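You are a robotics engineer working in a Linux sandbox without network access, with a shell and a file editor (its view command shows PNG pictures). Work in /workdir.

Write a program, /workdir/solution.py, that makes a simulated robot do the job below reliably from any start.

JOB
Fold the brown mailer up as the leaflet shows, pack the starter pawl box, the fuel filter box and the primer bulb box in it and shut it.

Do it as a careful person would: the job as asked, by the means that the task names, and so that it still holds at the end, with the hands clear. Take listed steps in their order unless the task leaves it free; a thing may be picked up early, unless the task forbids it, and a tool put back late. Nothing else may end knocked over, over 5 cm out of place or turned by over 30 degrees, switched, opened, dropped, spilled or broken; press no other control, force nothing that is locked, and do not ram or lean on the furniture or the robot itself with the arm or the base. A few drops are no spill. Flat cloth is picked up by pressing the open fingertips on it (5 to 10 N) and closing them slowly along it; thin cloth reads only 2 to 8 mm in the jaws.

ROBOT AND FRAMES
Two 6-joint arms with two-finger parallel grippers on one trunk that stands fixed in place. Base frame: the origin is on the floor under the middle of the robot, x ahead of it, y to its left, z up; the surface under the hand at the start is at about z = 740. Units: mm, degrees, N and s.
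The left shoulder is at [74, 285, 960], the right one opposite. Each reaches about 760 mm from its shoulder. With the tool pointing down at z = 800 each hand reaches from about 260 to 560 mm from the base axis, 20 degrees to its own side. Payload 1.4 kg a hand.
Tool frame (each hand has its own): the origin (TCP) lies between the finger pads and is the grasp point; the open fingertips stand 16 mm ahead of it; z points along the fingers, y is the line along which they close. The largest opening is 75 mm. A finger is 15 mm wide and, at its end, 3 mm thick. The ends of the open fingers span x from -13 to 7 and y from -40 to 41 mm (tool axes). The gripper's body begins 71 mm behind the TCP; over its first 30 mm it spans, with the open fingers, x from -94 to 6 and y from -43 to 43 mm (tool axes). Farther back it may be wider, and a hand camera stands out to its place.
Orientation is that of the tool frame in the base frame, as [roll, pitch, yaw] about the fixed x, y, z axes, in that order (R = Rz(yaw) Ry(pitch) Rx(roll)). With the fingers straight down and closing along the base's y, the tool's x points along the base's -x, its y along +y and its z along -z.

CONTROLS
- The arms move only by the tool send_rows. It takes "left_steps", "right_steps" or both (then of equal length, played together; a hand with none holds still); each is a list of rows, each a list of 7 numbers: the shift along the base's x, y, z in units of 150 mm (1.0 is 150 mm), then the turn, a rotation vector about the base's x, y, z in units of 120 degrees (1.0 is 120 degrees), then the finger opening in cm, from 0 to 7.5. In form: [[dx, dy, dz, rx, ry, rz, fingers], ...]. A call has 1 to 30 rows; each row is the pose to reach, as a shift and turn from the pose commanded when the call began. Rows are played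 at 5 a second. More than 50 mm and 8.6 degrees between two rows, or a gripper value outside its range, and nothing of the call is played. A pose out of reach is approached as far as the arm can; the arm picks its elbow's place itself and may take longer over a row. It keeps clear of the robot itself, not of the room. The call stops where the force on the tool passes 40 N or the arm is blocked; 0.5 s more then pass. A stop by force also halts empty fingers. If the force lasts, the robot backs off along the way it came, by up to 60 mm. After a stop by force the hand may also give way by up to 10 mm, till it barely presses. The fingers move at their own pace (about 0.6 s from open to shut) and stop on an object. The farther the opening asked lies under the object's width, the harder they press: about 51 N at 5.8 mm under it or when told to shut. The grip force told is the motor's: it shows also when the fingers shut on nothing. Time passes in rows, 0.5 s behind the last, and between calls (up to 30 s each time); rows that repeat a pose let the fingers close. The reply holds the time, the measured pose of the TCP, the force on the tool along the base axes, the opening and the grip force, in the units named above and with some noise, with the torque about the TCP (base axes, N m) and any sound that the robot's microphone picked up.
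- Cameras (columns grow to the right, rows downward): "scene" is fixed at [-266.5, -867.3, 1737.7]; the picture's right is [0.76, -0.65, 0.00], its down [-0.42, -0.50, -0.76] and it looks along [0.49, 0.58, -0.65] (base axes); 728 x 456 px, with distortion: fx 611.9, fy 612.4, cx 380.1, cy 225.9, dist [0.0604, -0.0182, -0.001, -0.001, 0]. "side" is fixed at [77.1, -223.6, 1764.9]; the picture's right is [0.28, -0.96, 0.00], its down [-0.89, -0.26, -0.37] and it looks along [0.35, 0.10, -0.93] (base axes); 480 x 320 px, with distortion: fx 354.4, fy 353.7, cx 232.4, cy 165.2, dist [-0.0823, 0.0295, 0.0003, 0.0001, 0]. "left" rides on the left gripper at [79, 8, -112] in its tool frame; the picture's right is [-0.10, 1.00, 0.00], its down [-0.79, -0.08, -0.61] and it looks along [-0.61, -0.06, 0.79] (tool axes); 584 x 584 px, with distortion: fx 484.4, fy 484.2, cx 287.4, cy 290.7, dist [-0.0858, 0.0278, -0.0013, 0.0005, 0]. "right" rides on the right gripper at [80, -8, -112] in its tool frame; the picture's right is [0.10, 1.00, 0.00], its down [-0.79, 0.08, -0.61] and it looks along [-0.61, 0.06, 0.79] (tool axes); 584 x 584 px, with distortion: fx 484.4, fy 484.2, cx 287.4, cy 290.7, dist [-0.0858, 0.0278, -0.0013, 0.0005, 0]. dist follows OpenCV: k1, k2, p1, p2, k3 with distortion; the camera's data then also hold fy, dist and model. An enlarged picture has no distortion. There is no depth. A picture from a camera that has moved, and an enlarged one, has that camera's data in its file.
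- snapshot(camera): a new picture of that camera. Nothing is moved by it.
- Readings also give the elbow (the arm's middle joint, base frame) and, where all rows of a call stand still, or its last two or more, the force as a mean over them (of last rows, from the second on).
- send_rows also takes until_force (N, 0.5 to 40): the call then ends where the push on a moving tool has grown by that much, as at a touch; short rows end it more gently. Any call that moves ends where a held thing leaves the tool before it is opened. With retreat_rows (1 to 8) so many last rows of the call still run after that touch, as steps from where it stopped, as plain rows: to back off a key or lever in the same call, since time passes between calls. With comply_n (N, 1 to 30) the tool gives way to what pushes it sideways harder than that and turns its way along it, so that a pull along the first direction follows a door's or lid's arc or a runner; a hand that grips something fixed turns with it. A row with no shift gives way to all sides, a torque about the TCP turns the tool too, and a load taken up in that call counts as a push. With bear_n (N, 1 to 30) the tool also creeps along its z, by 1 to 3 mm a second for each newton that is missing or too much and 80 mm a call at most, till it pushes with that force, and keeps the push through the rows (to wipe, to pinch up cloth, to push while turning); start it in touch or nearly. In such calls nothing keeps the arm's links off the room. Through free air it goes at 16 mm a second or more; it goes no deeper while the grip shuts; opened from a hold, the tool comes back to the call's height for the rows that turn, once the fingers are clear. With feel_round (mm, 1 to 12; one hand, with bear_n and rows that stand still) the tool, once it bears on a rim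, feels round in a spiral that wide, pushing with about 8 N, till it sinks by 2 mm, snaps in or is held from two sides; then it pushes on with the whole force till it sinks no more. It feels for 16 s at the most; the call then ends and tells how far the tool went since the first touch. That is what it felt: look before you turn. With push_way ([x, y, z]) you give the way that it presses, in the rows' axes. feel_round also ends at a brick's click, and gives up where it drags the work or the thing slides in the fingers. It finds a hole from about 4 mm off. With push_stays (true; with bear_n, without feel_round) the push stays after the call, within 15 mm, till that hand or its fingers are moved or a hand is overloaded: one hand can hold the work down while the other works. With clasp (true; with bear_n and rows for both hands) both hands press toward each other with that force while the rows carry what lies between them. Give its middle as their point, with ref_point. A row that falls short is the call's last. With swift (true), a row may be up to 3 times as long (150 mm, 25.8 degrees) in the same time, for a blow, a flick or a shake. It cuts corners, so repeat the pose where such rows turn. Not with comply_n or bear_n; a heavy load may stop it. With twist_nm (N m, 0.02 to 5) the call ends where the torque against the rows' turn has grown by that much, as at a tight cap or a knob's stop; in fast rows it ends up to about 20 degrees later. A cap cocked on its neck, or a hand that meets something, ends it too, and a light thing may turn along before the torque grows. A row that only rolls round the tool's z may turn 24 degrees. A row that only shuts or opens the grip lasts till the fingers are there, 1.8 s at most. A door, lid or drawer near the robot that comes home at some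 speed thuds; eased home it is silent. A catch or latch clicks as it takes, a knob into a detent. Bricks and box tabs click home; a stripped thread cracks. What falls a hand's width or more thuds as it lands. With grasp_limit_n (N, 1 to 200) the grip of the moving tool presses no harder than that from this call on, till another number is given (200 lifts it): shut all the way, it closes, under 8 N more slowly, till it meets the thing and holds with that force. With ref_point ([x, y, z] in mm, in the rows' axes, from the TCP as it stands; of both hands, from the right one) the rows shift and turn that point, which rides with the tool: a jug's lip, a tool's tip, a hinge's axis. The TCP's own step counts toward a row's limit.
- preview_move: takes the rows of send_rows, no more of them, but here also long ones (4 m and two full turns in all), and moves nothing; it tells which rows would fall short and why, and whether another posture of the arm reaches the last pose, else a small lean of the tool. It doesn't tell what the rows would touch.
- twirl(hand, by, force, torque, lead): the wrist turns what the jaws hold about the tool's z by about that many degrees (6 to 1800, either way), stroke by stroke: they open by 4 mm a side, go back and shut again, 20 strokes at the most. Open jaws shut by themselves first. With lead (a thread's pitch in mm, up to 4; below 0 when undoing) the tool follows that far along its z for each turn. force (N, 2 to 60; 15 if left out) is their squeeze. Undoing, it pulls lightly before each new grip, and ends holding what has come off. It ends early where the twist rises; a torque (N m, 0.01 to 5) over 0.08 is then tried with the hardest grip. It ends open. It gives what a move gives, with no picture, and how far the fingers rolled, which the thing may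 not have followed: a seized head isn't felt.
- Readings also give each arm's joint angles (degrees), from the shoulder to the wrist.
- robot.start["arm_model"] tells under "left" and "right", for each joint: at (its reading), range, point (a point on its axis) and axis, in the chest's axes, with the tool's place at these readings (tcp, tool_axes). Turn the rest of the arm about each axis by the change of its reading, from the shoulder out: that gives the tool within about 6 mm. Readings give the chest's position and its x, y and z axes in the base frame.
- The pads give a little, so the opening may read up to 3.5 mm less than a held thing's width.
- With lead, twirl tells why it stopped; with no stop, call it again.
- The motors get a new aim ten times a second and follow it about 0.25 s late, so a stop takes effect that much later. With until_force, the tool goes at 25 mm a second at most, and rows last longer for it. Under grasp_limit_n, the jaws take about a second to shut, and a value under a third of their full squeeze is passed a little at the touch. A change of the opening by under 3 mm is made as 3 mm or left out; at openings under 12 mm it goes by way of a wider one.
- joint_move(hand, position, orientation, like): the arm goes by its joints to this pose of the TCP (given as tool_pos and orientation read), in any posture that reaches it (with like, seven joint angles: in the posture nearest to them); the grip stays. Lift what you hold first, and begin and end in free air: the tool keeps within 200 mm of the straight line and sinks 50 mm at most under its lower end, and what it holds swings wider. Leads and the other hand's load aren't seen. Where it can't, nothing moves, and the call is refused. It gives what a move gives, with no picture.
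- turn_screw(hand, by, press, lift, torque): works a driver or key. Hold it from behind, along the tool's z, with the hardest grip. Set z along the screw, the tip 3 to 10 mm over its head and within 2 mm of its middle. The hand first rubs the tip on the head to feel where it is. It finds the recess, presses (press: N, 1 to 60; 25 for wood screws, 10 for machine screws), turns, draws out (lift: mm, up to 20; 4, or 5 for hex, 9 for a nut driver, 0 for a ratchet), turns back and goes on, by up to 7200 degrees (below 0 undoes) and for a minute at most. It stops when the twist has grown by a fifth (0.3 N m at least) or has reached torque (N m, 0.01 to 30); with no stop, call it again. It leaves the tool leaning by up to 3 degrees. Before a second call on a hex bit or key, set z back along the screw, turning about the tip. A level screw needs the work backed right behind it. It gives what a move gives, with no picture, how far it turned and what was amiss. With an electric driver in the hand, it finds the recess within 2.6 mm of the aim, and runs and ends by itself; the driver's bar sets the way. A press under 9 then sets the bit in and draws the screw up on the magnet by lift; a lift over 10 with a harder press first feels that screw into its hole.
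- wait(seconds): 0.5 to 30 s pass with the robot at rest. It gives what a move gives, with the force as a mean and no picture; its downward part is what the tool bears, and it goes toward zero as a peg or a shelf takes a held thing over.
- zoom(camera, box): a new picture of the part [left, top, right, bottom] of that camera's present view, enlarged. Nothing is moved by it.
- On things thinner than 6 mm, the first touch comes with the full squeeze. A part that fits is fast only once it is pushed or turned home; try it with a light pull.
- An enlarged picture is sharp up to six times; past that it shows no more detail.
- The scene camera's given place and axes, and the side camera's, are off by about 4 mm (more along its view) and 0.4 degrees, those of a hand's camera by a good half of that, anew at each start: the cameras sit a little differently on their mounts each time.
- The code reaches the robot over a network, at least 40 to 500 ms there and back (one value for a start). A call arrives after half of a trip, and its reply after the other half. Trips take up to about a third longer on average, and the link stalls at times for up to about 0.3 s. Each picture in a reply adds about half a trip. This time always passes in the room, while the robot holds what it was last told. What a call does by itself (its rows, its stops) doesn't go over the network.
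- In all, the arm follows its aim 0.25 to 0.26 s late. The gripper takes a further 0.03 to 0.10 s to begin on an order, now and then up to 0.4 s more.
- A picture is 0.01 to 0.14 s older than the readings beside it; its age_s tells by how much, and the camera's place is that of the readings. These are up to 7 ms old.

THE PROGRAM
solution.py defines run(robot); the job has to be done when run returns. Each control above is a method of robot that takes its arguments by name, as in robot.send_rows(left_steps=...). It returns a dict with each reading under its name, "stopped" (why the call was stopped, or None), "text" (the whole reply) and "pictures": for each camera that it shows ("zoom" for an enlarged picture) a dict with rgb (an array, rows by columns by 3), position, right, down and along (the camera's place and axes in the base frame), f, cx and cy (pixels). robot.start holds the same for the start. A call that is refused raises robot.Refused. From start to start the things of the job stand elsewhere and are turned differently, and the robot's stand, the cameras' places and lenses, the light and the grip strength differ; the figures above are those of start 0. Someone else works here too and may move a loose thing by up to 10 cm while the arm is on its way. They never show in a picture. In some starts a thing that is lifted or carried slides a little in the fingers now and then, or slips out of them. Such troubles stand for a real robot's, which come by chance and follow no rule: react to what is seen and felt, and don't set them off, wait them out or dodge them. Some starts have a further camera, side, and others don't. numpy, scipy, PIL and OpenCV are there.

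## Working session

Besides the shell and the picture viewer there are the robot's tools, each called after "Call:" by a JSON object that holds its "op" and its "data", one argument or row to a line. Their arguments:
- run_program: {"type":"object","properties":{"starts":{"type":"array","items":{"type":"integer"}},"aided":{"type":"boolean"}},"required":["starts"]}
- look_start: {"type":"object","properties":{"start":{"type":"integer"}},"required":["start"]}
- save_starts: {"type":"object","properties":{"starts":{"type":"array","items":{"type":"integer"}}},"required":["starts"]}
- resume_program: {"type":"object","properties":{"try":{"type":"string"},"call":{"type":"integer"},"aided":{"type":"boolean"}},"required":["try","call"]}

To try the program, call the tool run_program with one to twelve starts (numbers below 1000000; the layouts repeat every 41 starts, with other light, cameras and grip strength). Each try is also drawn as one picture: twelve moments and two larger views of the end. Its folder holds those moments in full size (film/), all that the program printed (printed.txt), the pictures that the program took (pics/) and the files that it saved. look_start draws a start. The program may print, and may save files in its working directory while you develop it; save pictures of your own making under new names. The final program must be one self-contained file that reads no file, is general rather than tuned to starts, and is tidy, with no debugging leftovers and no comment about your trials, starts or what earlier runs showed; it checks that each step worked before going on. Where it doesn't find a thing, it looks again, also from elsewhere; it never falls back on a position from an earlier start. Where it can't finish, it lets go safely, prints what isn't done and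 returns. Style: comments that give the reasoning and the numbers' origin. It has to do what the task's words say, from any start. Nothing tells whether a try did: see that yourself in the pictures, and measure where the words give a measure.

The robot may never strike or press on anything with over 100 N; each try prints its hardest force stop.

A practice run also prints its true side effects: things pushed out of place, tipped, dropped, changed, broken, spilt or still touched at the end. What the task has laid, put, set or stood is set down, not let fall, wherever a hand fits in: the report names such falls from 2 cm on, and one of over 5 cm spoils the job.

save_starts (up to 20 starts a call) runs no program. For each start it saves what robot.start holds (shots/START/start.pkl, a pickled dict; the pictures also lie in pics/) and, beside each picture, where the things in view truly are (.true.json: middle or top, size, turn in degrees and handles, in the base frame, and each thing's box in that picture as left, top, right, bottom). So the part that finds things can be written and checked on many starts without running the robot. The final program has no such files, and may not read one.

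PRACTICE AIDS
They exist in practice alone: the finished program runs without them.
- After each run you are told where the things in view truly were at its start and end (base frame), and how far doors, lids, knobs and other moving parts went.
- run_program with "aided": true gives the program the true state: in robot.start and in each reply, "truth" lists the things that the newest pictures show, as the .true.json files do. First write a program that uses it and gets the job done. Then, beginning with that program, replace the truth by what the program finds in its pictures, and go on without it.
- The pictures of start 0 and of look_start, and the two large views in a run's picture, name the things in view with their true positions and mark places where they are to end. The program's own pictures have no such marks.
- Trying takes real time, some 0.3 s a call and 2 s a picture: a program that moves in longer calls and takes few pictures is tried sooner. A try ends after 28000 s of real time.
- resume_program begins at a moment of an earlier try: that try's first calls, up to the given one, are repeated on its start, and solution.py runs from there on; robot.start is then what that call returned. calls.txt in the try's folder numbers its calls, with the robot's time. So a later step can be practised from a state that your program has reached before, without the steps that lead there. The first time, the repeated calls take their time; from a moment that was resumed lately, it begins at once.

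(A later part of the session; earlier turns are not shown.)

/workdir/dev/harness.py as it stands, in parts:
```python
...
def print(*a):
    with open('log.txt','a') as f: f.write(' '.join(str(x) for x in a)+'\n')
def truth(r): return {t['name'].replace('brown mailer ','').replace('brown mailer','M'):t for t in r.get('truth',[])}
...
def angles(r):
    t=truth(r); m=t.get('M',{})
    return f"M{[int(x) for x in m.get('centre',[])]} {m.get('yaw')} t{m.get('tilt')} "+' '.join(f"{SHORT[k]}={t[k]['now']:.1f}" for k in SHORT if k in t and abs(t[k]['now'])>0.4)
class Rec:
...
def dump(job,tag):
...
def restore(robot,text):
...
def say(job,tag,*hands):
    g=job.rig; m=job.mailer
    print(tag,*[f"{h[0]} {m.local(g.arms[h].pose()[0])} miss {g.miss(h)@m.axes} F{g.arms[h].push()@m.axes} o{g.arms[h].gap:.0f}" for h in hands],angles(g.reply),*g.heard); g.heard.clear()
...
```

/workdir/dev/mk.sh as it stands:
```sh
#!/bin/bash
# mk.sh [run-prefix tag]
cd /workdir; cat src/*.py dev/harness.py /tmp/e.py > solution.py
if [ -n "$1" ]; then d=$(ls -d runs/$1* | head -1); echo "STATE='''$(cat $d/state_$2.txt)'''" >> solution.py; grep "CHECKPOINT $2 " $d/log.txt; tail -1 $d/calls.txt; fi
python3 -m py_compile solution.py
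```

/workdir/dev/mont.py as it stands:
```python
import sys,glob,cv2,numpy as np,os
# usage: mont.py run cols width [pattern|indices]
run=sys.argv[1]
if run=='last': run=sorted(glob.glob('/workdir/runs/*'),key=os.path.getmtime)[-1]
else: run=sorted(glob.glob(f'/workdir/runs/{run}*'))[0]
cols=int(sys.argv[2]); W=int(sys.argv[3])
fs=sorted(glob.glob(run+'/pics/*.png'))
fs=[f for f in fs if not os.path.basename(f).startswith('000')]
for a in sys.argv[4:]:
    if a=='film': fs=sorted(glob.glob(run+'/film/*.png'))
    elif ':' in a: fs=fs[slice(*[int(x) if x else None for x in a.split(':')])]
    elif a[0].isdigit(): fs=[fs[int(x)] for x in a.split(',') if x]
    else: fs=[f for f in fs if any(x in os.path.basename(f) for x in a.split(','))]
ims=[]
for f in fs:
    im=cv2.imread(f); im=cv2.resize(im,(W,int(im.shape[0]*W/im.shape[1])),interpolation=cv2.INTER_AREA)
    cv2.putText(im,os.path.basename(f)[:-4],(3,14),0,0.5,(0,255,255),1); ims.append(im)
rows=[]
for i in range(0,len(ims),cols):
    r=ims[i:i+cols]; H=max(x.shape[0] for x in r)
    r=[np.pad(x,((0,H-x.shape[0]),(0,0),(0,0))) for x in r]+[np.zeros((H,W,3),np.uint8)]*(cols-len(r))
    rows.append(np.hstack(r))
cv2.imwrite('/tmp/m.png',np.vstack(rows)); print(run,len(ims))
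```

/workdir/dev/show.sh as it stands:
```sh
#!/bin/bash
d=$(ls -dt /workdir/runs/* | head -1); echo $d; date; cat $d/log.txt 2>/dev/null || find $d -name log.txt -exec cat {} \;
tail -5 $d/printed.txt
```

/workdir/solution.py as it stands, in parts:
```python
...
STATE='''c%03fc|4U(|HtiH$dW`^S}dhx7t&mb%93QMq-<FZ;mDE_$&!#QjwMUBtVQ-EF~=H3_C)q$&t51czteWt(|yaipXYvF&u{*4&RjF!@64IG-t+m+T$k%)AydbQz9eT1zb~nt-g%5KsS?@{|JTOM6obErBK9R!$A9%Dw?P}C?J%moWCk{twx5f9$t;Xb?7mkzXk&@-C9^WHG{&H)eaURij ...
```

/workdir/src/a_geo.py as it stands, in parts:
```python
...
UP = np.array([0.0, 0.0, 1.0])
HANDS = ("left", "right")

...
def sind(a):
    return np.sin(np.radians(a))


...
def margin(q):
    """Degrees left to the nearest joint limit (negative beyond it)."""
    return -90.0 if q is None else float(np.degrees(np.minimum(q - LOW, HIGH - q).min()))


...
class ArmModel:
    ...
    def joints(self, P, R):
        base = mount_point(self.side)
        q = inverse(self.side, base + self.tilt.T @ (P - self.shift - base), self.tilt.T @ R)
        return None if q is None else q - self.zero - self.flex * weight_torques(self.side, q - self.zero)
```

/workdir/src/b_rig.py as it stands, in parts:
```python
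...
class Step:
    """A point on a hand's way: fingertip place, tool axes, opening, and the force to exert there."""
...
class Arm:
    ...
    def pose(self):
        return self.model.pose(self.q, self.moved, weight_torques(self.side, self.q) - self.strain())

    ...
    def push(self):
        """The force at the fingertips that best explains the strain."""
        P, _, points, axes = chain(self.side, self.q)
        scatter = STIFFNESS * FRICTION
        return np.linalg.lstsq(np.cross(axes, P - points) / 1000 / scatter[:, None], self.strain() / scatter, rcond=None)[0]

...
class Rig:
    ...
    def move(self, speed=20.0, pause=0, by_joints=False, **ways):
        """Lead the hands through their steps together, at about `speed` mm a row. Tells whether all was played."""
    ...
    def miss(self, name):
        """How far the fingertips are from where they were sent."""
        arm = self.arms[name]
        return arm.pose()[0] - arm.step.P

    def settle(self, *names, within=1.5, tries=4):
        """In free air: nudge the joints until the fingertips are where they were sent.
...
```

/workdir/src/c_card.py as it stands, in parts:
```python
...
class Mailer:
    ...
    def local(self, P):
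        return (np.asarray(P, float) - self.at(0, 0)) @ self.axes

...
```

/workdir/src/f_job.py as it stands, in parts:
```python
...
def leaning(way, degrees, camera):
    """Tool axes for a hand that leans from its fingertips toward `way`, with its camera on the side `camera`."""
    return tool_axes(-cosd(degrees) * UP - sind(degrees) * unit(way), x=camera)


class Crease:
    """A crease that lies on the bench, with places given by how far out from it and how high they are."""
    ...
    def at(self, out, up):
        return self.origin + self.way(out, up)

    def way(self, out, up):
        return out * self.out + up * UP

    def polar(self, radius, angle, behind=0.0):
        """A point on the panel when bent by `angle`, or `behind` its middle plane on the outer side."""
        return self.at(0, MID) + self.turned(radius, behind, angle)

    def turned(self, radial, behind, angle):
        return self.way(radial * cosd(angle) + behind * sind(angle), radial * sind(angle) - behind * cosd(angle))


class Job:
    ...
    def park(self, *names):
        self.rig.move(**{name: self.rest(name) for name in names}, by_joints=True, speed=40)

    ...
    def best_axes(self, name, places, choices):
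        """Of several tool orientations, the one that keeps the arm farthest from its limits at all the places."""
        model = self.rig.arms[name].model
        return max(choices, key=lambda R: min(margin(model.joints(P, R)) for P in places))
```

Call:
{"op": "resume_program", "data": {
  "try": "016_start2",
  "call": 38,
  "aided": true
}}

```text
start 2: the program ran to its end; ended at 156 s after 51 calls; force stops 0; side effects: order is still touched; picture: runs/022_start2/film.png
truly, at the start (base frame, mm): brown mailer middle [376.0, -56.0, 741.0], turned 164.0 degrees; starter pawl box middle [261.0, 216.0, 751.0], turned 105.0 degrees; brown mailer inside top [375.0, -60.0, 743.0], turned 164.0 degrees; fuel filter box middle [390.0, 234.0, 752.0], turned -103.0 degrees; primer bulb box middle [212.0, -384.0, 750.0], turned -133.0 degrees; brown mailer right front ear middle [285.0, 60.0, 741.0], turned to -0.0 degrees (shut 90.0, open 0.0); brown mailer back wall middle [352.0, -141.0, 741.0], turned to -0.0 degrees (shut 90.0, open 0.0); brown mailer lid middle [328.0, -224.0, 741.0], turned to -0.0 degrees (shut 90.0, open 0.0); brown mailer right back ear middle [237.0, -106.0, 741.0], turned to 0.0 degrees (shut 90.0, open 0.0); brown mailer right lid wing middle [222.0, -194.0, 741.0], turned to 0.0 degrees (shut 90.0, open 0.0); brown mailer front wall middle [400.0, 28.0, 741.0], turned to 0.0 degrees (shut 90.0, open 0.0); brown mailer right outer wall middle [251.0, -20.0, 741.0], turned to -0.0 degrees (shut 90.0, open 0.0); brown mailer tuck flap middle [305.0, -303.0, 741.0], turned to -0.0 degrees (shut 90.0, open 0.0); brown mailer right wall top middle [217.0, -11.0, 741.0], turned to 0.0 degrees (shut 90.0, open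 0.0); brown mailer right inner wall middle [185.0, -1.0, 741.0], turned to 0.0 degrees (shut 90.0, open 0.0); brown mailer left lid wing middle [434.0, -255.0, 741.0], turned to 0.0 degrees (shut 90.0, open 0.0)
truly, at the end (base frame, mm): brown mailer middle [376.0, -57.0, 741.0], turned 164.0 degrees; starter pawl box middle [261.0, 216.0, 751.0], turned 105.0 degrees; brown mailer inside top [375.0, -61.0, 743.0], turned 164.0 degrees; fuel filter box middle [390.0, 234.0, 752.0], turned -103.0 degrees; primer bulb box middle [212.0, -384.0, 750.0], turned -133.0 degrees; brown mailer back wall middle [351.0, -142.0, 741.0], turned to -0.0 degrees (shut 90.0, open 0.0); brown mailer front wall middle [400.0, 28.0, 742.0], turned to 0.2 degrees (shut 90.0, open 0.0); brown mailer right back ear middle [237.0, -107.0, 742.0], turned to 0.0 degrees (shut 90.0, open 0.0); brown mailer right front ear middle [284.0, 59.0, 742.0], turned to -0.0 degrees (shut 90.0, open 0.0); brown mailer right outer wall middle [251.0, -21.0, 742.0], turned to 0.2 degrees (shut 90.0, open 0.0); brown mailer lid middle [328.0, -225.0, 742.0], turned to 0.0 degrees (shut 90.0, open 0.0); brown mailer right lid wing middle [222.0, -195.0, 742.0], turned to 0.0 degrees (shut 90.0, open 0.0); brown mailer right wall top middle [217.0, -11.0, 742.0], turned to -0.1 degrees (shut 90.0, open 0.0); brown mailer left back ear middle [467.0, -173.0, 742.0], turned to 0.0 degrees (shut 90.0, open 0.0); brown mailer left front ear middle [515.0, -7.0, 742.0], turned to -0.0 degrees (shut 90.0, open 0.0); brown mailer left outer wall middle [501.0, -93.0, 742.0], turned to 0.1 degrees (shut 90.0, open 0.0)
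truly, parts that move: brown mailer right front ear turns from 90 (shut) to 0 (open) degrees: -0 at the start, -0 to -0 on the way, -0 at the end; brown mailer back wall turns from 90 (shut) to 0 (open) degrees: -0 at the start, -0 to 2.9 on the way, -0 at the end; brown mailer lid turns from 90 (shut) to 0 (open) degrees: -0 at the start, -0 to 0.1 on the way, 0 at the end; brown mailer right back ear turns from 90 (shut) to 0 (open) degrees: 0 at the start, 0 to 0 on the way, 0 at the end; brown mailer right lid wing turns from 90 (shut) to 0 (open) degrees: 0 at the start, 0 to 0 on the way, 0 at the end; brown mailer front wall turns from 90 (shut) to 0 (open) degrees: 0 at the start, 0 to 14 on the way, 0.2 at the end; brown mailer right outer wall turns from 90 (shut) to 0 (open) degrees: -0 at the start, -0 to 0.5 on the way, 0.2 at the end; brown mailer tuck flap turns from 90 (shut) to 0 (open) degrees: -0 at the start, -0 to -0 on the way, -0 at the end
```

```bash
cd /workdir && dev/show.sh; python3 dev/mont.py last 3 520 zoom
```

```text
/workdir/runs/022_start2
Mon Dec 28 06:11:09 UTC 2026
STOP None ["right hand out of reach, approached as far as the arm can: row 7 (row 7: the arm would meet the robot's body; short by 6.0 mm and 1.0 degrees)"]
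hold r [34.6 48.3 -3.3] miss [0. 0. 0.] F[0. 0. 0.] o0 M[376, -56, 741] 164.0 t0 
down t109.5 tip [29.61, -132.63, -0.56] lean 4.7 edge -0.00 slip -0.56 F [ 0.   0.3 -2.7] M[376, -56, 741] 164.0 t0 
edge t111.4 tip [30.48, -118.4, -0.12] lean 5.5 edge -0.00 slip -0.12 F [ 0.2  7.3 -4.1] M[376, -56, 741] 164.0 t0 
k1 t113.0 tip [29.97, -118.89, 0.53] lean 5.3 edge 0.00 slip 0.53 F [0.3 7.3 0.4] M[376, -56, 741] 164.0 t0 
k2 t114.2 tip [29.95, -118.84, 0.78] lean 5.3 edge 0.44 slip 0.34 F [0.3 7.2 1.1] M[376, -56, 741] 164.0 t0 
k3 t115.3 tip [30.27, -118.74, 1.24] lean 5.3 edge 1.10 slip 0.14 F [0.3 7.1 1.9] M[376, -56, 742] 164.0 t0 F=1.0
k4 t116.4 tip [30.36, -118.87, 2.7] lean 5.3 edge 2.31 slip 0.39 F [0.3 7.2 1.9] M[376, -56, 742] 164.0 t0 F=2.1
k5 t117.6 tip [30.47, -118.85, 4.32] lean 5.3 edge 4.07 slip 0.26 F [0.3 7.2 2.5] M[376, -56, 742] 164.0 t0 F=3.7
k6 t119.2 tip [30.15, -118.43, 7.02] lean 5.2 edge 6.37 slip 0.65 F [0.2 7.6 1.6] M[376, -56, 742] 164.0 t0 F=5.8
k7 t120.3 tip [30.43, -118.65, 8.64] lean 5.1 edge 8.01 slip 0.63 F [0.2 7.7 2.1] M[376, -56, 742] 164.0 t0 F=7.3
k8 t121.5 tip [30.5, -118.49, 10.49] lean 5.2 edge 9.31 slip 1.18 F [0.2 7.8 2.5] M[376, -56, 742] 164.0 t0 F=8.5
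k9 t122.5 tip [30.35, -118.23, 12.48] lean 5.2 edge 9.64 slip 2.84 F [0.2 8.  2.5] M[376, -56, 742] 164.0 t1 F=8.8 B=0.8
k10 t123.7 tip [30.5, -117.89, 14.27] lean 5.1 edge 10.07 slip 4.20 F [0.2 8.3 2.4] M[376, -56, 743] 164.0 t1 F=9.2 B=1.2
k11 t124.8 tip [30.64, -117.88, 17.11] lean 5.1 edge 11.26 slip 5.84 F [0.1 8.6 2.2] M[376, -56, 743] 164.0 t2 F=10.3 B=1.8
k12 t125.9 tip [30.59, -116.93, 21.14] lean 5.1 edge 12.24 slip 8.91 F [0.  8.9 1.5] M[376, -56, 744] 164.0 t3 F=11.2 B=2.8 RO=0.5 LO=0.5
k13 t127.0 tip [30.67, -117.26, 21.81] lean 5.0 edge 12.24 slip 9.57 F [0.1 9.1 2. ] M[376, -56, 744] 164.0 t3 F=11.2 B=2.9 RO=0.5 LO=0.5
off t128.5 tip [24.67, -127.95, 50.73] lean 5.7 edge 0.00 slip 50.73 F [-0.1 -0.1  0.3] M[376, -56, 741] 164.0 t0 
down t137.1 tip [28.79, -130.97, -0.73] lean 4.6 edge 0.00 slip -0.73 F [ 0.2  0.3 -2.5] M[376, -56, 741] 164.0 t0 
edge t139.4 tip [29.86, -118.81, 0.32] lean 5.4 edge 0.11 slip 0.21 F [ 0.2 12.5 -4.6] M[376, -56, 741] 164.0 t0 
k1 t140.4 tip [30.18, -119.13, 0.67] lean 5.3 edge 0.22 slip 0.45 F [ 0.3 12.3  0.2] M[376, -56, 741] 164.0 t0 
k2 t141.6 tip [30.12, -119.28, 0.52] lean 5.3 edge 0.33 slip 0.19 F [ 0.3 12.2  0.9] M[376, -56, 741] 164.0 t0 
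k3 t142.7 tip [30.08, -119.44, 2.35] lean 5.2 edge 1.98 slip 0.37 F [ 0.2 12.4  0.3] M[376, -56, 742] 164.0 t0 F=1.8
k4 t144.1 tip [29.37, -119.12, 4.24] lean 5.2 edge 3.41 slip 0.84 F [ 0.3 12.5  0.3] M[376, -56, 742] 164.0 t0 F=3.1
k5 t145.1 tip [30.08, -118.8, 4.84] lean 5.2 edge 4.39 slip 0.45 F [ 0.2 12.4  0.9] M[376, -56, 742] 164.0 t0 F=4.0
k6 t146.8 tip [30.18, -119.0, 7.16] lean 5.1 edge 6.59 slip 0.57 F [ 0.3 12.6  1. ] M[376, -56, 742] 164.0 t0 F=6.0
k7 t148.0 tip [30.42, -119.03, 7.0] lean 5.1 edge 6.91 slip 0.08 F [ 0.3 12.5  1.8] M[376, -56, 742] 164.0 t0 F=6.3
k8 t149.0 tip [30.17, -118.64, 7.82] lean 5.1 edge 7.57 slip 0.25 F [ 0.4 12.6  2.1] M[376, -57, 742] 164.0 t0 F=6.9
k9 t150.1 tip [30.4, -118.63, 10.24] lean 5.0 edge 9.86 slip 0.38 F [ 0.3 12.8  2.1] M[376, -57, 742] 164.0 t0 F=9.0
k10 t151.2 tip [30.37, -118.02, 12.48] lean 5.1 edge 11.91 slip 0.57 F [ 0.3 13.   1.9] M[376, -57, 742] 164.0 t0 F=10.9
k11 t152.3 tip [30.59, -117.83, 14.14] lean 5.1 edge 13.31 slip 0.83 F [ 0.4 13.   2.3] M[376, -57, 742] 164.0 t0 F=12.2
k12 t153.4 tip [30.35, -117.35, 15.84] lean 5.1 edge 13.85 slip 1.99 F [ 0.3 13.3  2.2] M[376, -57, 742] 164.0 t1 F=12.7 B=0.6
k13 t154.5 tip [30.15, -116.92, 19.54] lean 5.1 edge 15.24 slip 4.30 F [ 0.2 13.8  0.9] M[376, -57, 743] 164.0 t1 F=14.0 B=1.1
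off t156.3 tip [27.23, -128.68, 48.9] lean 5.4 edge 0.22 slip 48.68 F [-0.1 -0.1  0.7] M[376, -57, 741] 164.0 t0 
/workdir/runs/022_start2 3
```

```bash
cd /workdir && cat > /tmp/e.py <<'EOF'
def run(robot):
    robot=Rec(robot); j=restore(robot,STATE); g=j.rig; m=j.mailer
    robot.snapshot(camera='side')
    c=Crease(m,'front',aside=28); H,W='right','left'
    cams=[c.along,-c.along]
    Rh=j.best_axes(H,[c.at(-30,3)],[leaning(-c.out,50,a) for a in cams])
    g.move(**{H:Step(c.at(-70,50),Rh,0)},by_joints=True,speed=35)
    g.move(**{H:Step(c.at(-70,15))}); g.settle(H)
    g.move(**{H:[Step(c.at(-70,5)),Step(c.at(-70,5),push=-22*UP)]},speed=12,pause=1); say(j,'hold',H)
    cam=max(cams,key=lambda a:min(margin(g.arms[W].model.joints(P,leaning(c.out,t,a))) for P,t in ((c.at(63,0),8),(c.at(-40,8),45))))
    L=lambda t: leaning(c.out,t,cam); f=np.sign(L(0)[:,1]@c.out)
    def tell(tag):
        a=g.arms[W]; P,R=a.pose(); tip=P+f*a.gap/2*R[:,1]; th=truth(g.reply)['front wall']['now']
        print(tag,f"t{g.reply['clock']:.1f} tip",np.round(m.local(tip),1).tolist(),f"lean {np.degrees(np.arcsin(-R[:,2]@c.out)):.1f} slip {m.local(tip)[2]-63*sind(th):.2f}",'F',a.push()@m.axes,angles(g.reply))
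    F,lean=12,4.5
    g.move(**{W:Step(c.at(73,50),L(lean),70,finger=f)},by_joints=True,speed=35)
    g.move(**{W:Step(c.at(73,10),finger=f)}); g.settle(W)
    g.move(**{W:[Step(c.at(73,0),push=-4*UP,finger=f),Step(c.at(63,0),push=c.way(-F,-4),finger=f)]},speed=8,pause=1); tell('edge')
    for th in range(5,51,5):
        g.move(**{W:Step(c.polar(63,th,1),push=c.turned(-F,-min(6,1+th*.4),th),finger=f)},speed=10); tell(f'k{th}')
        if g.miss(W)@c.out<-15: break
    g.move(**{W:Step(c.polar(63,th,1),finger=f)},speed=20); tell('slack')
    g.move(**{W:[Step(c.at(80,70),finger=f),Step(c.at(80,60),L(45),0),Step(c.at(80,15))]},speed=20); tell('off')
    g.move(**{H:[Step(c.at(-70,15)),Step(c.at(-90,15)),Step(c.at(-90,5)),Step(c.at(-90,5),push=-22*UP)]},speed=12,pause=1); say(j,'hold',H)
    g.move(**{W:[Step(c.at(78,2),push=-3*UP),Step(c.at(50,2),push=c.way(-2,-3))]},speed=10); tell('under')
    last=20
    for top in (60,90,120,150,175):
        g.move(**{W:[Step(c.polar(50,th,4),L(45),push=c.turned(0,-5,th)) for th in range(last,top,15)]+[Step(c.polar(50,top,4),push=c.turned(0,-5,top))]},speed=12); tell(f'top{top}')
        if top in (90,175): robot.snapshot(camera=W); robot.snapshot(camera='side')
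        last=int(top*.3)
        g.move(**{W:[Step(c.polar(50,th,6)) for th in list(range(top,last,-15))+[last]]},speed=15); tell(f'   back')
    robot.snapshot(camera=W)
EOF
dev/mk.sh 016 cal
```

```text
CHECKPOINT cal clock 90.5 calls 39
39 91.0 s snapshot
```

Call:
{"op": "resume_program", "data": {
  "try": "016_start2",
  "call": 38,
  "aided": true
}}

```text
start 2: the program ran to its end; ended at 166 s after 39 calls; force stops 0; side effects: order is still touched; picture: runs/023_start2/film.png
truly, at the start (base frame, mm): brown mailer middle [376.0, -56.0, 741.0], turned 164.0 degrees; starter pawl box middle [261.0, 216.0, 751.0], turned 105.0 degrees; brown mailer inside top [375.0, -60.0, 743.0], turned 164.0 degrees; fuel filter box middle [390.0, 234.0, 752.0], turned -103.0 degrees; primer bulb box middle [212.0, -384.0, 750.0], turned -133.0 degrees; brown mailer right front ear middle [285.0, 60.0, 741.0], turned to -0.0 degrees (shut 90.0, open 0.0); brown mailer back wall middle [352.0, -141.0, 741.0], turned to -0.0 degrees (shut 90.0, open 0.0); brown mailer lid middle [328.0, -224.0, 741.0], turned to -0.0 degrees (shut 90.0, open 0.0); brown mailer right back ear middle [237.0, -106.0, 741.0], turned to 0.0 degrees (shut 90.0, open 0.0); brown mailer right lid wing middle [222.0, -194.0, 741.0], turned to 0.0 degrees (shut 90.0, open 0.0); brown mailer front wall middle [400.0, 28.0, 741.0], turned to 0.0 degrees (shut 90.0, open 0.0); brown mailer right outer wall middle [251.0, -20.0, 741.0], turned to -0.0 degrees (shut 90.0, open 0.0); brown mailer tuck flap middle [305.0, -303.0, 741.0], turned to -0.0 degrees (shut 90.0, open 0.0); brown mailer right wall top middle [217.0, -11.0, 741.0], turned to 0.0 degrees (shut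 90.0, open 0.0); brown mailer right inner wall middle [185.0, -1.0, 741.0], turned to 0.0 degrees (shut 90.0, open 0.0); brown mailer left lid wing middle [434.0, -255.0, 741.0], turned to 0.0 degrees (shut 90.0, open 0.0)
truly, at the end (base frame, mm): brown mailer middle [375.0, -57.0, 741.0], turned 164.0 degrees; starter pawl box middle [261.0, 216.0, 751.0], turned 105.0 degrees; brown mailer inside top [374.0, -61.0, 743.0], turned 164.0 degrees; primer bulb box middle [212.0, -384.0, 750.0], turned -133.0 degrees; brown mailer back wall middle [351.0, -142.0, 742.0], turned to 0.0 degrees (shut 90.0, open 0.0); brown mailer front wall middle [392.0, 1.0, 772.0], turned to 82.2 degrees (shut 90.0, open 0.0); brown mailer right back ear middle [236.0, -107.0, 742.0], turned to 0.0 degrees (shut 90.0, open 0.0); brown mailer right front ear middle [278.0, 39.0, 771.0], turned to -10.7 degrees (shut 90.0, open 0.0); brown mailer right outer wall middle [250.0, -21.0, 742.0], turned to 0.0 degrees (shut 90.0, open 0.0); brown mailer lid middle [327.0, -225.0, 742.0], turned to -0.0 degrees (shut 90.0, open 0.0); brown mailer right wall top middle [217.0, -12.0, 742.0], turned to -0.0 degrees (shut 90.0, open 0.0); brown mailer right lid wing middle [221.0, -195.0, 742.0], turned to 0.0 degrees (shut 90.0, open 0.0); brown mailer left back ear middle [467.0, -173.0, 742.0], turned to 0.0 degrees (shut 90.0, open 0.0); brown mailer left front ear middle [508.0, -27.0, 771.0], turned to -10.7 degrees (shut 90.0, open 0.0); brown mailer left outer wall middle [500.0, -93.0, 742.0], turned to 0.0 degrees (shut 90.0, open 0.0); brown mailer right inner wall middle [184.0, -2.0, 742.0], turned to -0.0 degrees (shut 90.0, open 0.0)
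truly, parts that move: brown mailer right front ear turns from 90 (shut) to 0 (open) degrees: -0 at the start, -27.9 to -0 on the way, -10.7 at the end; brown mailer back wall turns from 90 (shut) to 0 (open) degrees: -0 at the start, -0 to 2.5 on the way, 0 at the end; brown mailer lid turns from 90 (shut) to 0 (open) degrees: -0 at the start, -0 to -0 on the way, -0 at the end; brown mailer right back ear turns from 90 (shut) to 0 (open) degrees: 0 at the start, 0 to 0 on the way, 0 at the end; brown mailer right lid wing turns from 90 (shut) to 0 (open) degrees: 0 at the start, 0 to 0 on the way, 0 at the end; brown mailer front wall turns from 90 (shut) to 0 (open) degrees: 0 at the start, 0 to 147.3 on the way, 82.2 at the end; brown mailer right outer wall turns from 90 (shut) to 0 (open) degrees: -0 at the start, -0 to 0.5 on the way, 0 at the end; brown mailer tuck flap turns from 90 (shut) to 0 (open) degrees: -0 at the start, -0 to -0 on the way, -0 at the end
```

```bash
cd /workdir && dev/show.sh; python3 dev/mont.py last 3 480
```

```text
/workdir/runs/023_start2
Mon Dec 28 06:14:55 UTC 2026
hold r [35.  13.7  6.7] miss [7.  0.2 1.7] F[ -0.6  -1.3 -22.2] o0 M[376, -56, 741] 164.0 t0 
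edge t109.6 tip [31.5, -119.1, 0.4] lean 4.8 slip 0.32 F [ 0.1 11.5 -4.4] M[376, -56, 741] 164.0 t0 
k5 t111.1 tip [31.0, -119.6, 4.0] lean 4.7 slip 0.67 F [ 0.2 11.5  2.1] M[376, -56, 741] 164.0 t0 F=3.0
k10 t112.2 tip [31.4, -118.9, 11.4] lean 4.7 slip 0.42 F [ 0.  12.1  2.2] M[376, -56, 741] 164.0 t0 F=10.0
k15 t113.4 tip [31.2, -117.5, 16.6] lean 4.6 slip 0.36 F [-0.  12.6  2.2] M[376, -56, 741] 164.0 t0 F=14.9
k20 t114.5 tip [31.5, -117.4, 17.3] lean 4.6 slip 0.25 F [ 0.2 12.6  2.6] M[376, -56, 741] 164.0 t0 F=15.7
k25 t115.6 tip [31.5, -116.3, 20.8] lean 4.6 slip 0.30 F [ 0.4 12.5  2.5] M[376, -56, 741] 164.0 t0 F=19.0
k30 t116.7 tip [31.8, -114.7, 24.9] lean 4.3 slip 0.40 F [ 0.4 12.8  1.4] M[376, -56, 741] 164.0 t0 F=22.9
k35 t117.8 tip [31.6, -112.4, 30.0] lean 4.1 slip 0.48 F [ 0.4 12.7  0.6] M[376, -56, 741] 164.0 t0 F=27.9
k40 t118.9 tip [31.5, -108.3, 36.6] lean 3.9 slip 0.60 F [ 0.1 12.8 -2. ] M[376, -56, 741] 164.0 t0 F=34.8
k45 t119.9 tip [31.9, -105.4, 40.0] lean 3.7 slip 0.61 F [ 0.2 12.5 -2.5] M[376, -56, 741] 164.0 t0 F=38.7
k50 t121.0 tip [31.6, -103.1, 42.9] lean 3.4 slip 0.40 F [ 0.2 12.1 -2.6] M[376, -57, 741] 164.0 t0 F=42.4
slack t122.4 tip [30.9, -97.7, 47.2] lean 3.8 slip 28.72 F [-0.1 -0.1  0.8] M[376, -57, 741] 164.0 t0 F=17.1
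off t125.9 tip [28.5, -136.9, 15.6] lean 44.7 slip -2.96 F [-0.   0.1  0.1] M[376, -57, 741] 164.0 t0 F=17.1
hold r [33.8 33.5  6.1] miss [ 5.8 -0.   1.1] F[ -0.6  -0.7 -22.3] o0 M[375, -57, 741] 164.0 t0 F=17.1
under t132.1 tip [24.3, -114.4, 1.0] lean 43.7 slip -17.54 F [ 0.4  4.2 -3.5] M[375, -57, 741] 164.0 t0 F=17.1
top60 t134.7 tip [27.9, -84.4, 40.3] lean 45.7 slip -9.14 F [0.3 4.4 1. ] M[375, -57, 744] 164.0 t2 F=51.7 B=2.5 RO=0.5 LO=0.5
   back t136.4 tip [26.9, -107.4, 11.8] lean 44.7 slip -13.32 F [-0.2  0.2  0.2] M[375, -57, 741] 164.0 t0 F=23.5 RO=0.5 LO=0.5
top90 t139.6 tip [28.0, -61.3, 47.4] lean 45.0 slip -15.36 F [ 0.7  4.8 -0.7] M[375, -57, 742] 164.0 t0 F=85.1 RO=0.5 LO=0.5
   back t142.9 tip [26.3, -103.7, 18.6] lean 44.8 slip -25.12 F [-0.  -0.2  0.3] M[375, -57, 741] 164.0 t0 F=43.9 RO=0.5 LO=0.5
top120 t146.8 tip [31.7, -33.1, 46.4] lean 45.0 slip -9.68 F [-0.1  3.1 -2.5] M[375, -57, 741] 164.0 t0 F=117.2 RO=0.5 LO=0.5
   back t149.1 tip [25.8, -101.4, 27.0] lean 45.2 slip -27.12 F [ 0.  0. -0.] M[375, -57, 741] 164.0 t0 F=59.2 RO=0.5 LO=0.5
top150 t153.5 tip [31.7, -17.1, 36.0] lean 45.4 slip -5.93 F [-1.1  4.6 -6.1] M[375, -57, 741] 164.0 t0 F=138.3 RFe=-6.2
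   back t156.0 tip [28.9, -96.6, 32.9] lean 45.2 slip -26.86 F [0. 0. 0.] M[375, -57, 741] 164.0 t0 F=71.5 RFe=-1.0
top175 t160.6 tip [31.3, -10.7, 33.5] lean 47.2 slip -2.67 F [ -2.4   6.8 -10.9] M[375, -57, 741] 164.0 t0 F=145.0 RFe=-21.2
   back t164.8 tip [29.3, -91.7, 38.1] lean 45.6 slip -24.32 F [-0. -0.  0.] M[375, -57, 741] 164.0 t0 F=82.2 RFe=-10.7 LFe=-10.7
/workdir/runs/023_start2 6
```

View /tmp/m.png

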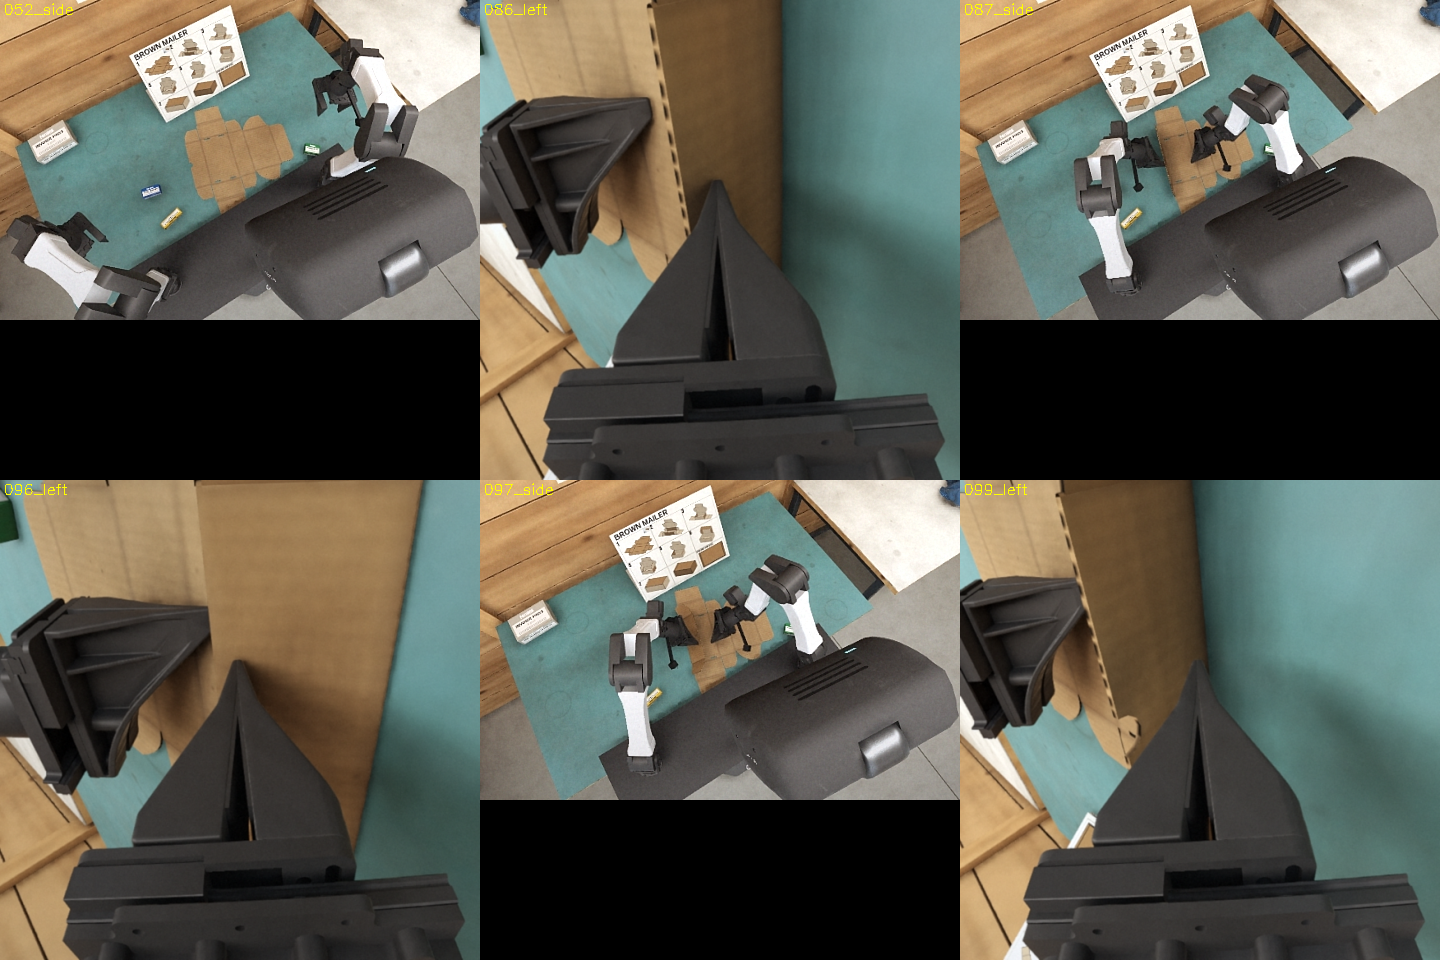

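```bash
cd /workdir && cat dev/lay.py dev/common.py; python3 dev/lay.py; ls -la /tmp/*.png
```

```text
import sys; sys.path.insert(0,'/workdir/dev')
from common import *
from vis import loops
ims=[]
for i in range(20):
    s,th=load_start(i); p=s['pictures']['scene']
    sc=0.23; xs=np.arange(1000,-150,-1/sc); ys=np.arange(750,-750,-1/sc); Y,X=np.meshgrid(ys,xs)
    m=project(p,np.stack([X,Y,np.full_like(X,741)],-1)).astype(np.float32)
    im=cv2.remap(p['rgb'],m[...,0],m[...,1],cv2.INTER_LINEAR)[:,:,::-1].copy()
    px=lambda q: np.round(np.c_[(750-q[:,1])*sc,(1000-q[:,0])*sc]).astype(np.int32)
    def put(L,t,col):
        a=np.radians(t['yaw']); R=np.array([[np.cos(a),-np.sin(a)],[np.sin(a),np.cos(a)]]); cv2.polylines(im,[px(L@R.T+t['centre'][:2])],True,col,1)
    put(loops()[0],th['brown mailer'],(0,0,255))
    for n,c in (('starter pawl box',(0,255,255)),('fuel filter box',(255,128,0)),('primer bulb box',(0,255,0))):
        if n in th: put(np.array([[1,1],[1,-1],[-1,-1],[-1,1]])*np.array(th[n]['size'][:2])/2,th[n],c)
    for y in (300,-300): cv2.circle(im,tuple(px(np.array([[60,y]]))[0]),int(520*sc),(255,255,255),1)
    cv2.putText(im,str(i),(3,16),0,.6,(255,255,255),2); ims.append(im)
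cv2.imwrite('/tmp/m.png',np.vstack([np.hstack(ims[i:i+5]) for i in range(0,20,5)]))
import pickle, json, glob, numpy as np, cv2
def load_start(i):
    s=pickle.load(open(f'/workdir/shots/{i}/start.pkl','rb'))
    th={}
    for f in glob.glob(f'/workdir/shots/{i}/pics/*.true.json'):
        for t in json.load(open(f))['things']: th[t['name']]=t
    return s,th
def load_pic(path):
    path=path.replace('.png','').replace('.json','')
    p=json.load(open(path+'.json'))
    p['rgb']=cv2.imread(path+'.png')[:,:,::-1].copy()
    return p
def project(p,X):
    X=np.asarray(X,float)
    R=np.array([p['right'],p['down'],p['along']],float)
    c=(X-np.array(p['position'],float))@R.T
    x=c[...,0]/c[...,2]; y=c[...,1]/c[...,2]
    d=p.get('dist')
    if d is not None:
        k1,k2,p1,p2,k3=d
        r2=x*x+y*y; g=1+k1*r2+k2*r2**2+k3*r2**3
        x,y=x*g+2*p1*x*y+p2*(r2+2*x*x), y*g+p1*(r2+2*y*y)+2*p2*x*y
    return np.stack([p['f']*x+p['cx'],p.get('fy',p['f'])*y+p['cy']],-1)
def rectify(p,c,yaw,ur,vr,s=2,z=743):
    u=np.arange(ur[0],ur[1],1/s); v=np.arange(vr[1],vr[0],-1/s)
    U,V=np.meshgrid(u,v); a=np.radians(yaw)
    X=np.stack([c[0]+U*np.cos(a)-V*np.sin(a),c[1]+U*np.sin(a)+V*np.cos(a),np.full_like(U,z)],-1)
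    m=project(p,X).astype(np.float32)
    return cv2.remap(p['rgb'],m[...,0],m[...,1],cv2.INTER_CUBIC)
-rw-r--r-- 1 agent agent 2357965 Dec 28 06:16 /tmp/m.png
-rw-r--r-- 1 agent agent 3026201 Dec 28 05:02 /tmp/m0.png
-rw-r--r-- 1 agent agent 2784895 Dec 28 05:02 /tmp/m12.png
-rw-r--r-- 1 agent agent 1065590 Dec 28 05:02 /tmp/m18.png
-rw-r--r-- 1 agent agent 2886637 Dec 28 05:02 /tmp/m6.png
-rw-r--r-- 1 agent agent 3119631 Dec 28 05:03 /tmp/p.png
-rw-r--r-- 1 agent agent  719763 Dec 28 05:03 /tmp/r.png
```

View /tmp/m.png

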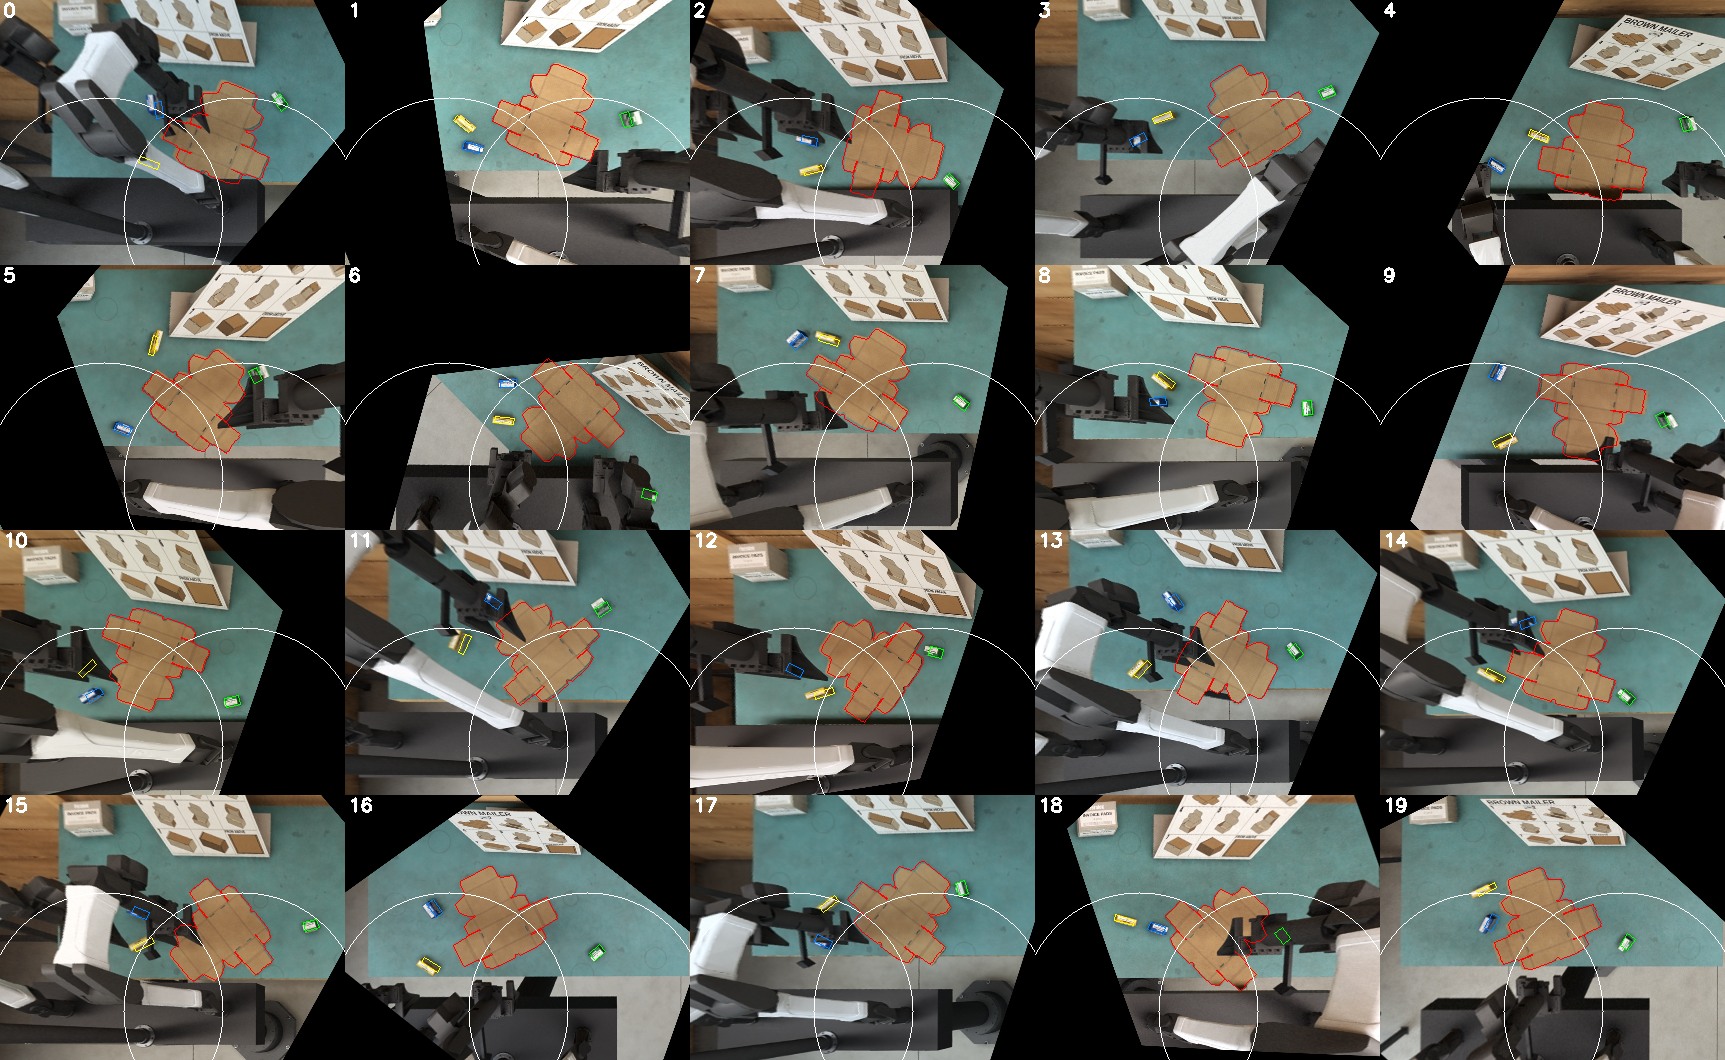

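```bash
cd /workdir && cat > src/g_fold.py <<'EOF'

    # ------------------------------------------------------------ basic moves on the card

    def hold(self, name, P, R, force=22.0, opening=0.0):
        """Come down on P and keep pressing there, so that the mailer stays put."""
        rig = self.rig
        rig.move(**{name: Step(P + 90 * UP, R, opening)}, by_joints=True, speed=35)
        rig.move(**{name: Step(P + 10 * UP)})
        rig.settle(name)
        rig.move(**{name: [Step(P), Step(P, push=-force * UP)]}, speed=12, pause=1)

    def crack(self, name, crease, radius, top, squeeze, lift):
        """Bend a flat flap up to `top` degrees by friction, so that it keeps a gap to the bench.

        One finger stands on the bench and presses its pad against the flap's cut edge. The pad must be nearly
        upright to meet the 3 mm edge at its foot; a lean of 4.5 degrees just keeps the other finger off the card.
        """
        rig = self.rig
        R = leaning(crease.out, 4.5, BACKWARD)
        outer = np.sign(R[:, 1] @ crease.out)
        rig.move(**{name: Step(crease.at(radius + 10, 60), R, 70, finger=outer)}, by_joints=True, speed=35)
        rig.move(**{name: Step(crease.at(radius + 10, 10), finger=outer)})
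        rig.settle(name)
        rig.move(**{name: [Step(crease.at(radius + 10, 0), push=-4 * UP, finger=outer),
                           Step(crease.at(radius, 0), push=crease.way(-squeeze, -4), finger=outer)]}, speed=8, pause=1)
        rig.move(**{name: [Step(crease.polar(radius, angle, 1), push=crease.turned(-squeeze, -lift * min(1, .3 + angle / 15), angle), finger=outer)
                           for angle in np.linspace(0, top, 9)[1:]]}, speed=8)
        self.note('cracked', name)
        rig.move(**{name: [Step(crease.polar(radius, top, 1), finger=outer), Step(crease.polar(radius + 20, top), finger=outer)]})
EOF
sed -i 's/^HANDS = ("left", "right")/BACKWARD = np.array([-1.0, 0.0, 0.0])\nHANDS = ("left", "right")/' src/a_geo.py
cat >> dev/harness.py <<'EOF'
Job.note=lambda j,tag,*h: say(j,tag,*h)
EOF
cat > /tmp/e.py <<'EOF'
def run(robot):
    robot=Rec(robot); j=restore(robot,STATE); g=j.rig; m=j.mailer
    robot.snapshot(camera='side')
    c=Crease(m,'front',aside=28); H,W='right','left'
    j.hold(H,c.at(-72,5),leaning(-c.out,50,BACKWARD))
    j.crack(W,c,63,42,12,6); say(j,'set',W,H)
    L=lambda t: leaning(c.out,t,BACKWARD)
    g.move(**{W:[Step(c.at(85,30),L(45),0),Step(c.at(80,6)),Step(c.at(54,5))]},speed=20)
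    g.move(**{W:[Step(c.polar(50,th,4),L(t),push=c.turned(0,-f,th)) for th,t,f in ((20,45,2),(40,45,5),(60,50,5),(80,55,5),(100,60,5),(120,65,5),(135,70,7))]},speed=12); say(j,'135',W,H)
    for f in (10,15,22):
        g.move(**{W:Step(c.polar(44,148,4),L(70),push=c.way(-3,-f))},speed=12,pause=1); say(j,f'press{f}',W,H)
    g.move(**{H:[Step(c.at(-72,5)),Step(c.at(-120,70))]}); say(j,'free',W,H)
    H,W=W,H; c=Crease(m,'back',aside=0); L=lambda t: leaning(c.out,t,BACKWARD)
    robot.snapshot(camera='side')
    j.crack(W,c,229,24,6,1.5); say(j,'set',W,H)
    robot.snapshot(camera='side');robot.snapshot(camera=W)
    g.move(**{W:[Step(c.at(250,60),L(55),0),Step(c.at(245,7)),Step(c.at(205,6))]},speed=20); say(j,'under',W,H)
    for th,t in ((15,55),(30,60),(45,65),(60,65),(75,65),(90,65)):
        g.move(**{W:Step(c.polar(200-th*.5,th,4),L(t),push=c.turned(0,-1.5,th))},speed=20); say(j,f'th{th}',W)
    robot.snapshot(camera='side');robot.snapshot(camera=W)
    for r,th,t,f in ((100,90,60,2),(50,90,50,4),(48,110,45,5),(48,130,40,6),(48,147,40,10),(48,150,40,15)):
        g.move(**{W:Step(c.polar(r,th,4),L(t),push=c.turned(0,-f,th))},speed=12); say(j,f'r{r} th{th}',W,H)
    robot.snapshot(camera='side');robot.snapshot(camera=W);robot.snapshot(camera='scene')
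    g.move(**{W:[Step(c.polar(48,147,4))]+[Step(c.polar(48,th,6),L(50)) for th in (130,110,90,70)]+[Step(c.at(90,60))]},speed=15); say(j,'back',W,H)
    c=Crease(m,'front',aside=28); L=lambda t: leaning(c.out,t,BACKWARD)
    g.move(**{H:[Step(c.polar(44,148,4))]+[Step(c.polar(48,th,6),L(60)) for th in (130,110,90,70)]+[Step(c.at(90,60))]},speed=15); say(j,'front',W,H)
    j.park('left','right')
    robot.snapshot(camera='side');robot.snapshot(camera='scene'); say(j,'end')
    dump(j,'walls')
EOF
dev/mk.sh 016 cal
```

```text
CHECKPOINT cal clock 90.5 calls 39
39 91.0 s snapshot
```

Call:
{"op": "resume_program", "data": {
  "try": "016_start2",
  "call": 38,
  "aided": true
}}

```text
start 2: the program ran to its end; ended at 178 s after 52 calls; force stops 0; side effects: none; picture: runs/024_start2/film.png
truly, at the start (base frame, mm): brown mailer middle [376.0, -56.0, 741.0], turned 164.0 degrees; starter pawl box middle [261.0, 216.0, 751.0], turned 105.0 degrees; brown mailer inside top [375.0, -60.0, 743.0], turned 164.0 degrees; fuel filter box middle [390.0, 234.0, 752.0], turned -103.0 degrees; primer bulb box middle [212.0, -384.0, 750.0], turned -133.0 degrees; brown mailer right front ear middle [285.0, 60.0, 741.0], turned to -0.0 degrees (shut 90.0, open 0.0); brown mailer back wall middle [352.0, -141.0, 741.0], turned to -0.0 degrees (shut 90.0, open 0.0); brown mailer lid middle [328.0, -224.0, 741.0], turned to -0.0 degrees (shut 90.0, open 0.0); brown mailer right back ear middle [237.0, -106.0, 741.0], turned to 0.0 degrees (shut 90.0, open 0.0); brown mailer right lid wing middle [222.0, -194.0, 741.0], turned to 0.0 degrees (shut 90.0, open 0.0); brown mailer front wall middle [400.0, 28.0, 741.0], turned to 0.0 degrees (shut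 90.0, open 0.0); brown mailer right outer wall middle [251.0, -20.0, 741.0], turned to -0.0 degrees (shut 90.0, open 0.0); brown mailer tuck flap middle [305.0, -303.0, 741.0], turned to -0.0 degrees (shut 90.0, open 0.0); brown mailer right wall top middle [217.0, -11.0, 741.0], turned to 0.0 degrees (shut 90.0, open 0.0); brown mailer right inner wall middle [185.0, -1.0, 741.0], turned to 0.0 degrees (shut 90.0, open 0.0); brown mailer left lid wing middle [434.0, -255.0, 741.0], turned to 0.0 degrees (shut 90.0, open 0.0)
truly, at the end (base frame, mm): brown mailer middle [362.0, -101.0, 742.0], turned 166.0 degrees; starter pawl box middle [261.0, 216.0, 751.0], turned 105.0 degrees; brown mailer inside top [361.0, -105.0, 743.0], turned 166.0 degrees; fuel filter box middle [390.0, 234.0, 752.0], turned -103.0 degrees; primer bulb box middle [211.0, -386.0, 750.0], turned -132.0 degrees; brown mailer tuck flap middle [301.0, -351.0, 747.0], turned to 11.8 degrees (shut 90.0, open 0.0); brown mailer lid middle [321.0, -271.0, 742.0], turned to 0.3 degrees (shut 90.0, open 0.0); brown mailer right lid wing middle [213.0, -245.0, 742.0], turned to 0.0 degrees (shut 90.0, open 0.0); brown mailer left lid wing middle [428.0, -297.0, 742.0], turned to 0.0 degrees (shut 90.0, open 0.0); brown mailer back wall middle [341.0, -187.0, 742.0], turned to -0.6 degrees (shut 90.0, open 0.0); brown mailer right back ear middle [225.0, -157.0, 742.0], turned to -0.0 degrees (shut 90.0, open 0.0); brown mailer left back ear middle [458.0, -214.0, 742.0], turned to 0.0 degrees (shut 90.0, open 0.0); brown mailer right outer wall middle [235.0, -71.0, 742.0], turned to 0.3 degrees (shut 90.0, open 0.0); brown mailer right wall top middle [202.0, -62.0, 742.0], turned to -0.4 degrees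 (shut 90.0, open 0.0); brown mailer left outer wall middle [488.0, -132.0, 742.0], turned to 0.3 degrees (shut 90.0, open 0.0); brown mailer right inner wall middle [168.0, -54.0, 742.0], turned to -0.2 degrees (shut 90.0, open 0.0)
truly, parts that move: brown mailer right front ear turns from 90 (shut) to 0 (open) degrees: -0 at the start, -0 to 0.1 on the way, 0.1 at the end; brown mailer back wall turns from 90 (shut) to 0 (open) degrees: -0 at the start, -0.8 to 0.4 on the way, -0.6 at the end; brown mailer lid turns from 90 (shut) to 0 (open) degrees: -0 at the start, -0 to 3.4 on the way, 0.3 at the end; brown mailer right back ear turns from 90 (shut) to 0 (open) degrees: 0 at the start, 0 to 0 on the way, -0 at the end; brown mailer right lid wing turns from 90 (shut) to 0 (open) degrees: 0 at the start, 0 to 0 on the way, 0 at the end; brown mailer front wall turns from 90 (shut) to 0 (open) degrees: 0 at the start, 0 to 4.2 on the way, 4.2 at the end; brown mailer right outer wall turns from 90 (shut) to 0 (open) degrees: -0 at the start, -0 to 0.4 on the way, 0.3 at the end; brown mailer tuck flap turns from 90 (shut) to 0 (open) degrees: -0 at the start, -0 to 28.3 on the way, 11.8 at the end
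```

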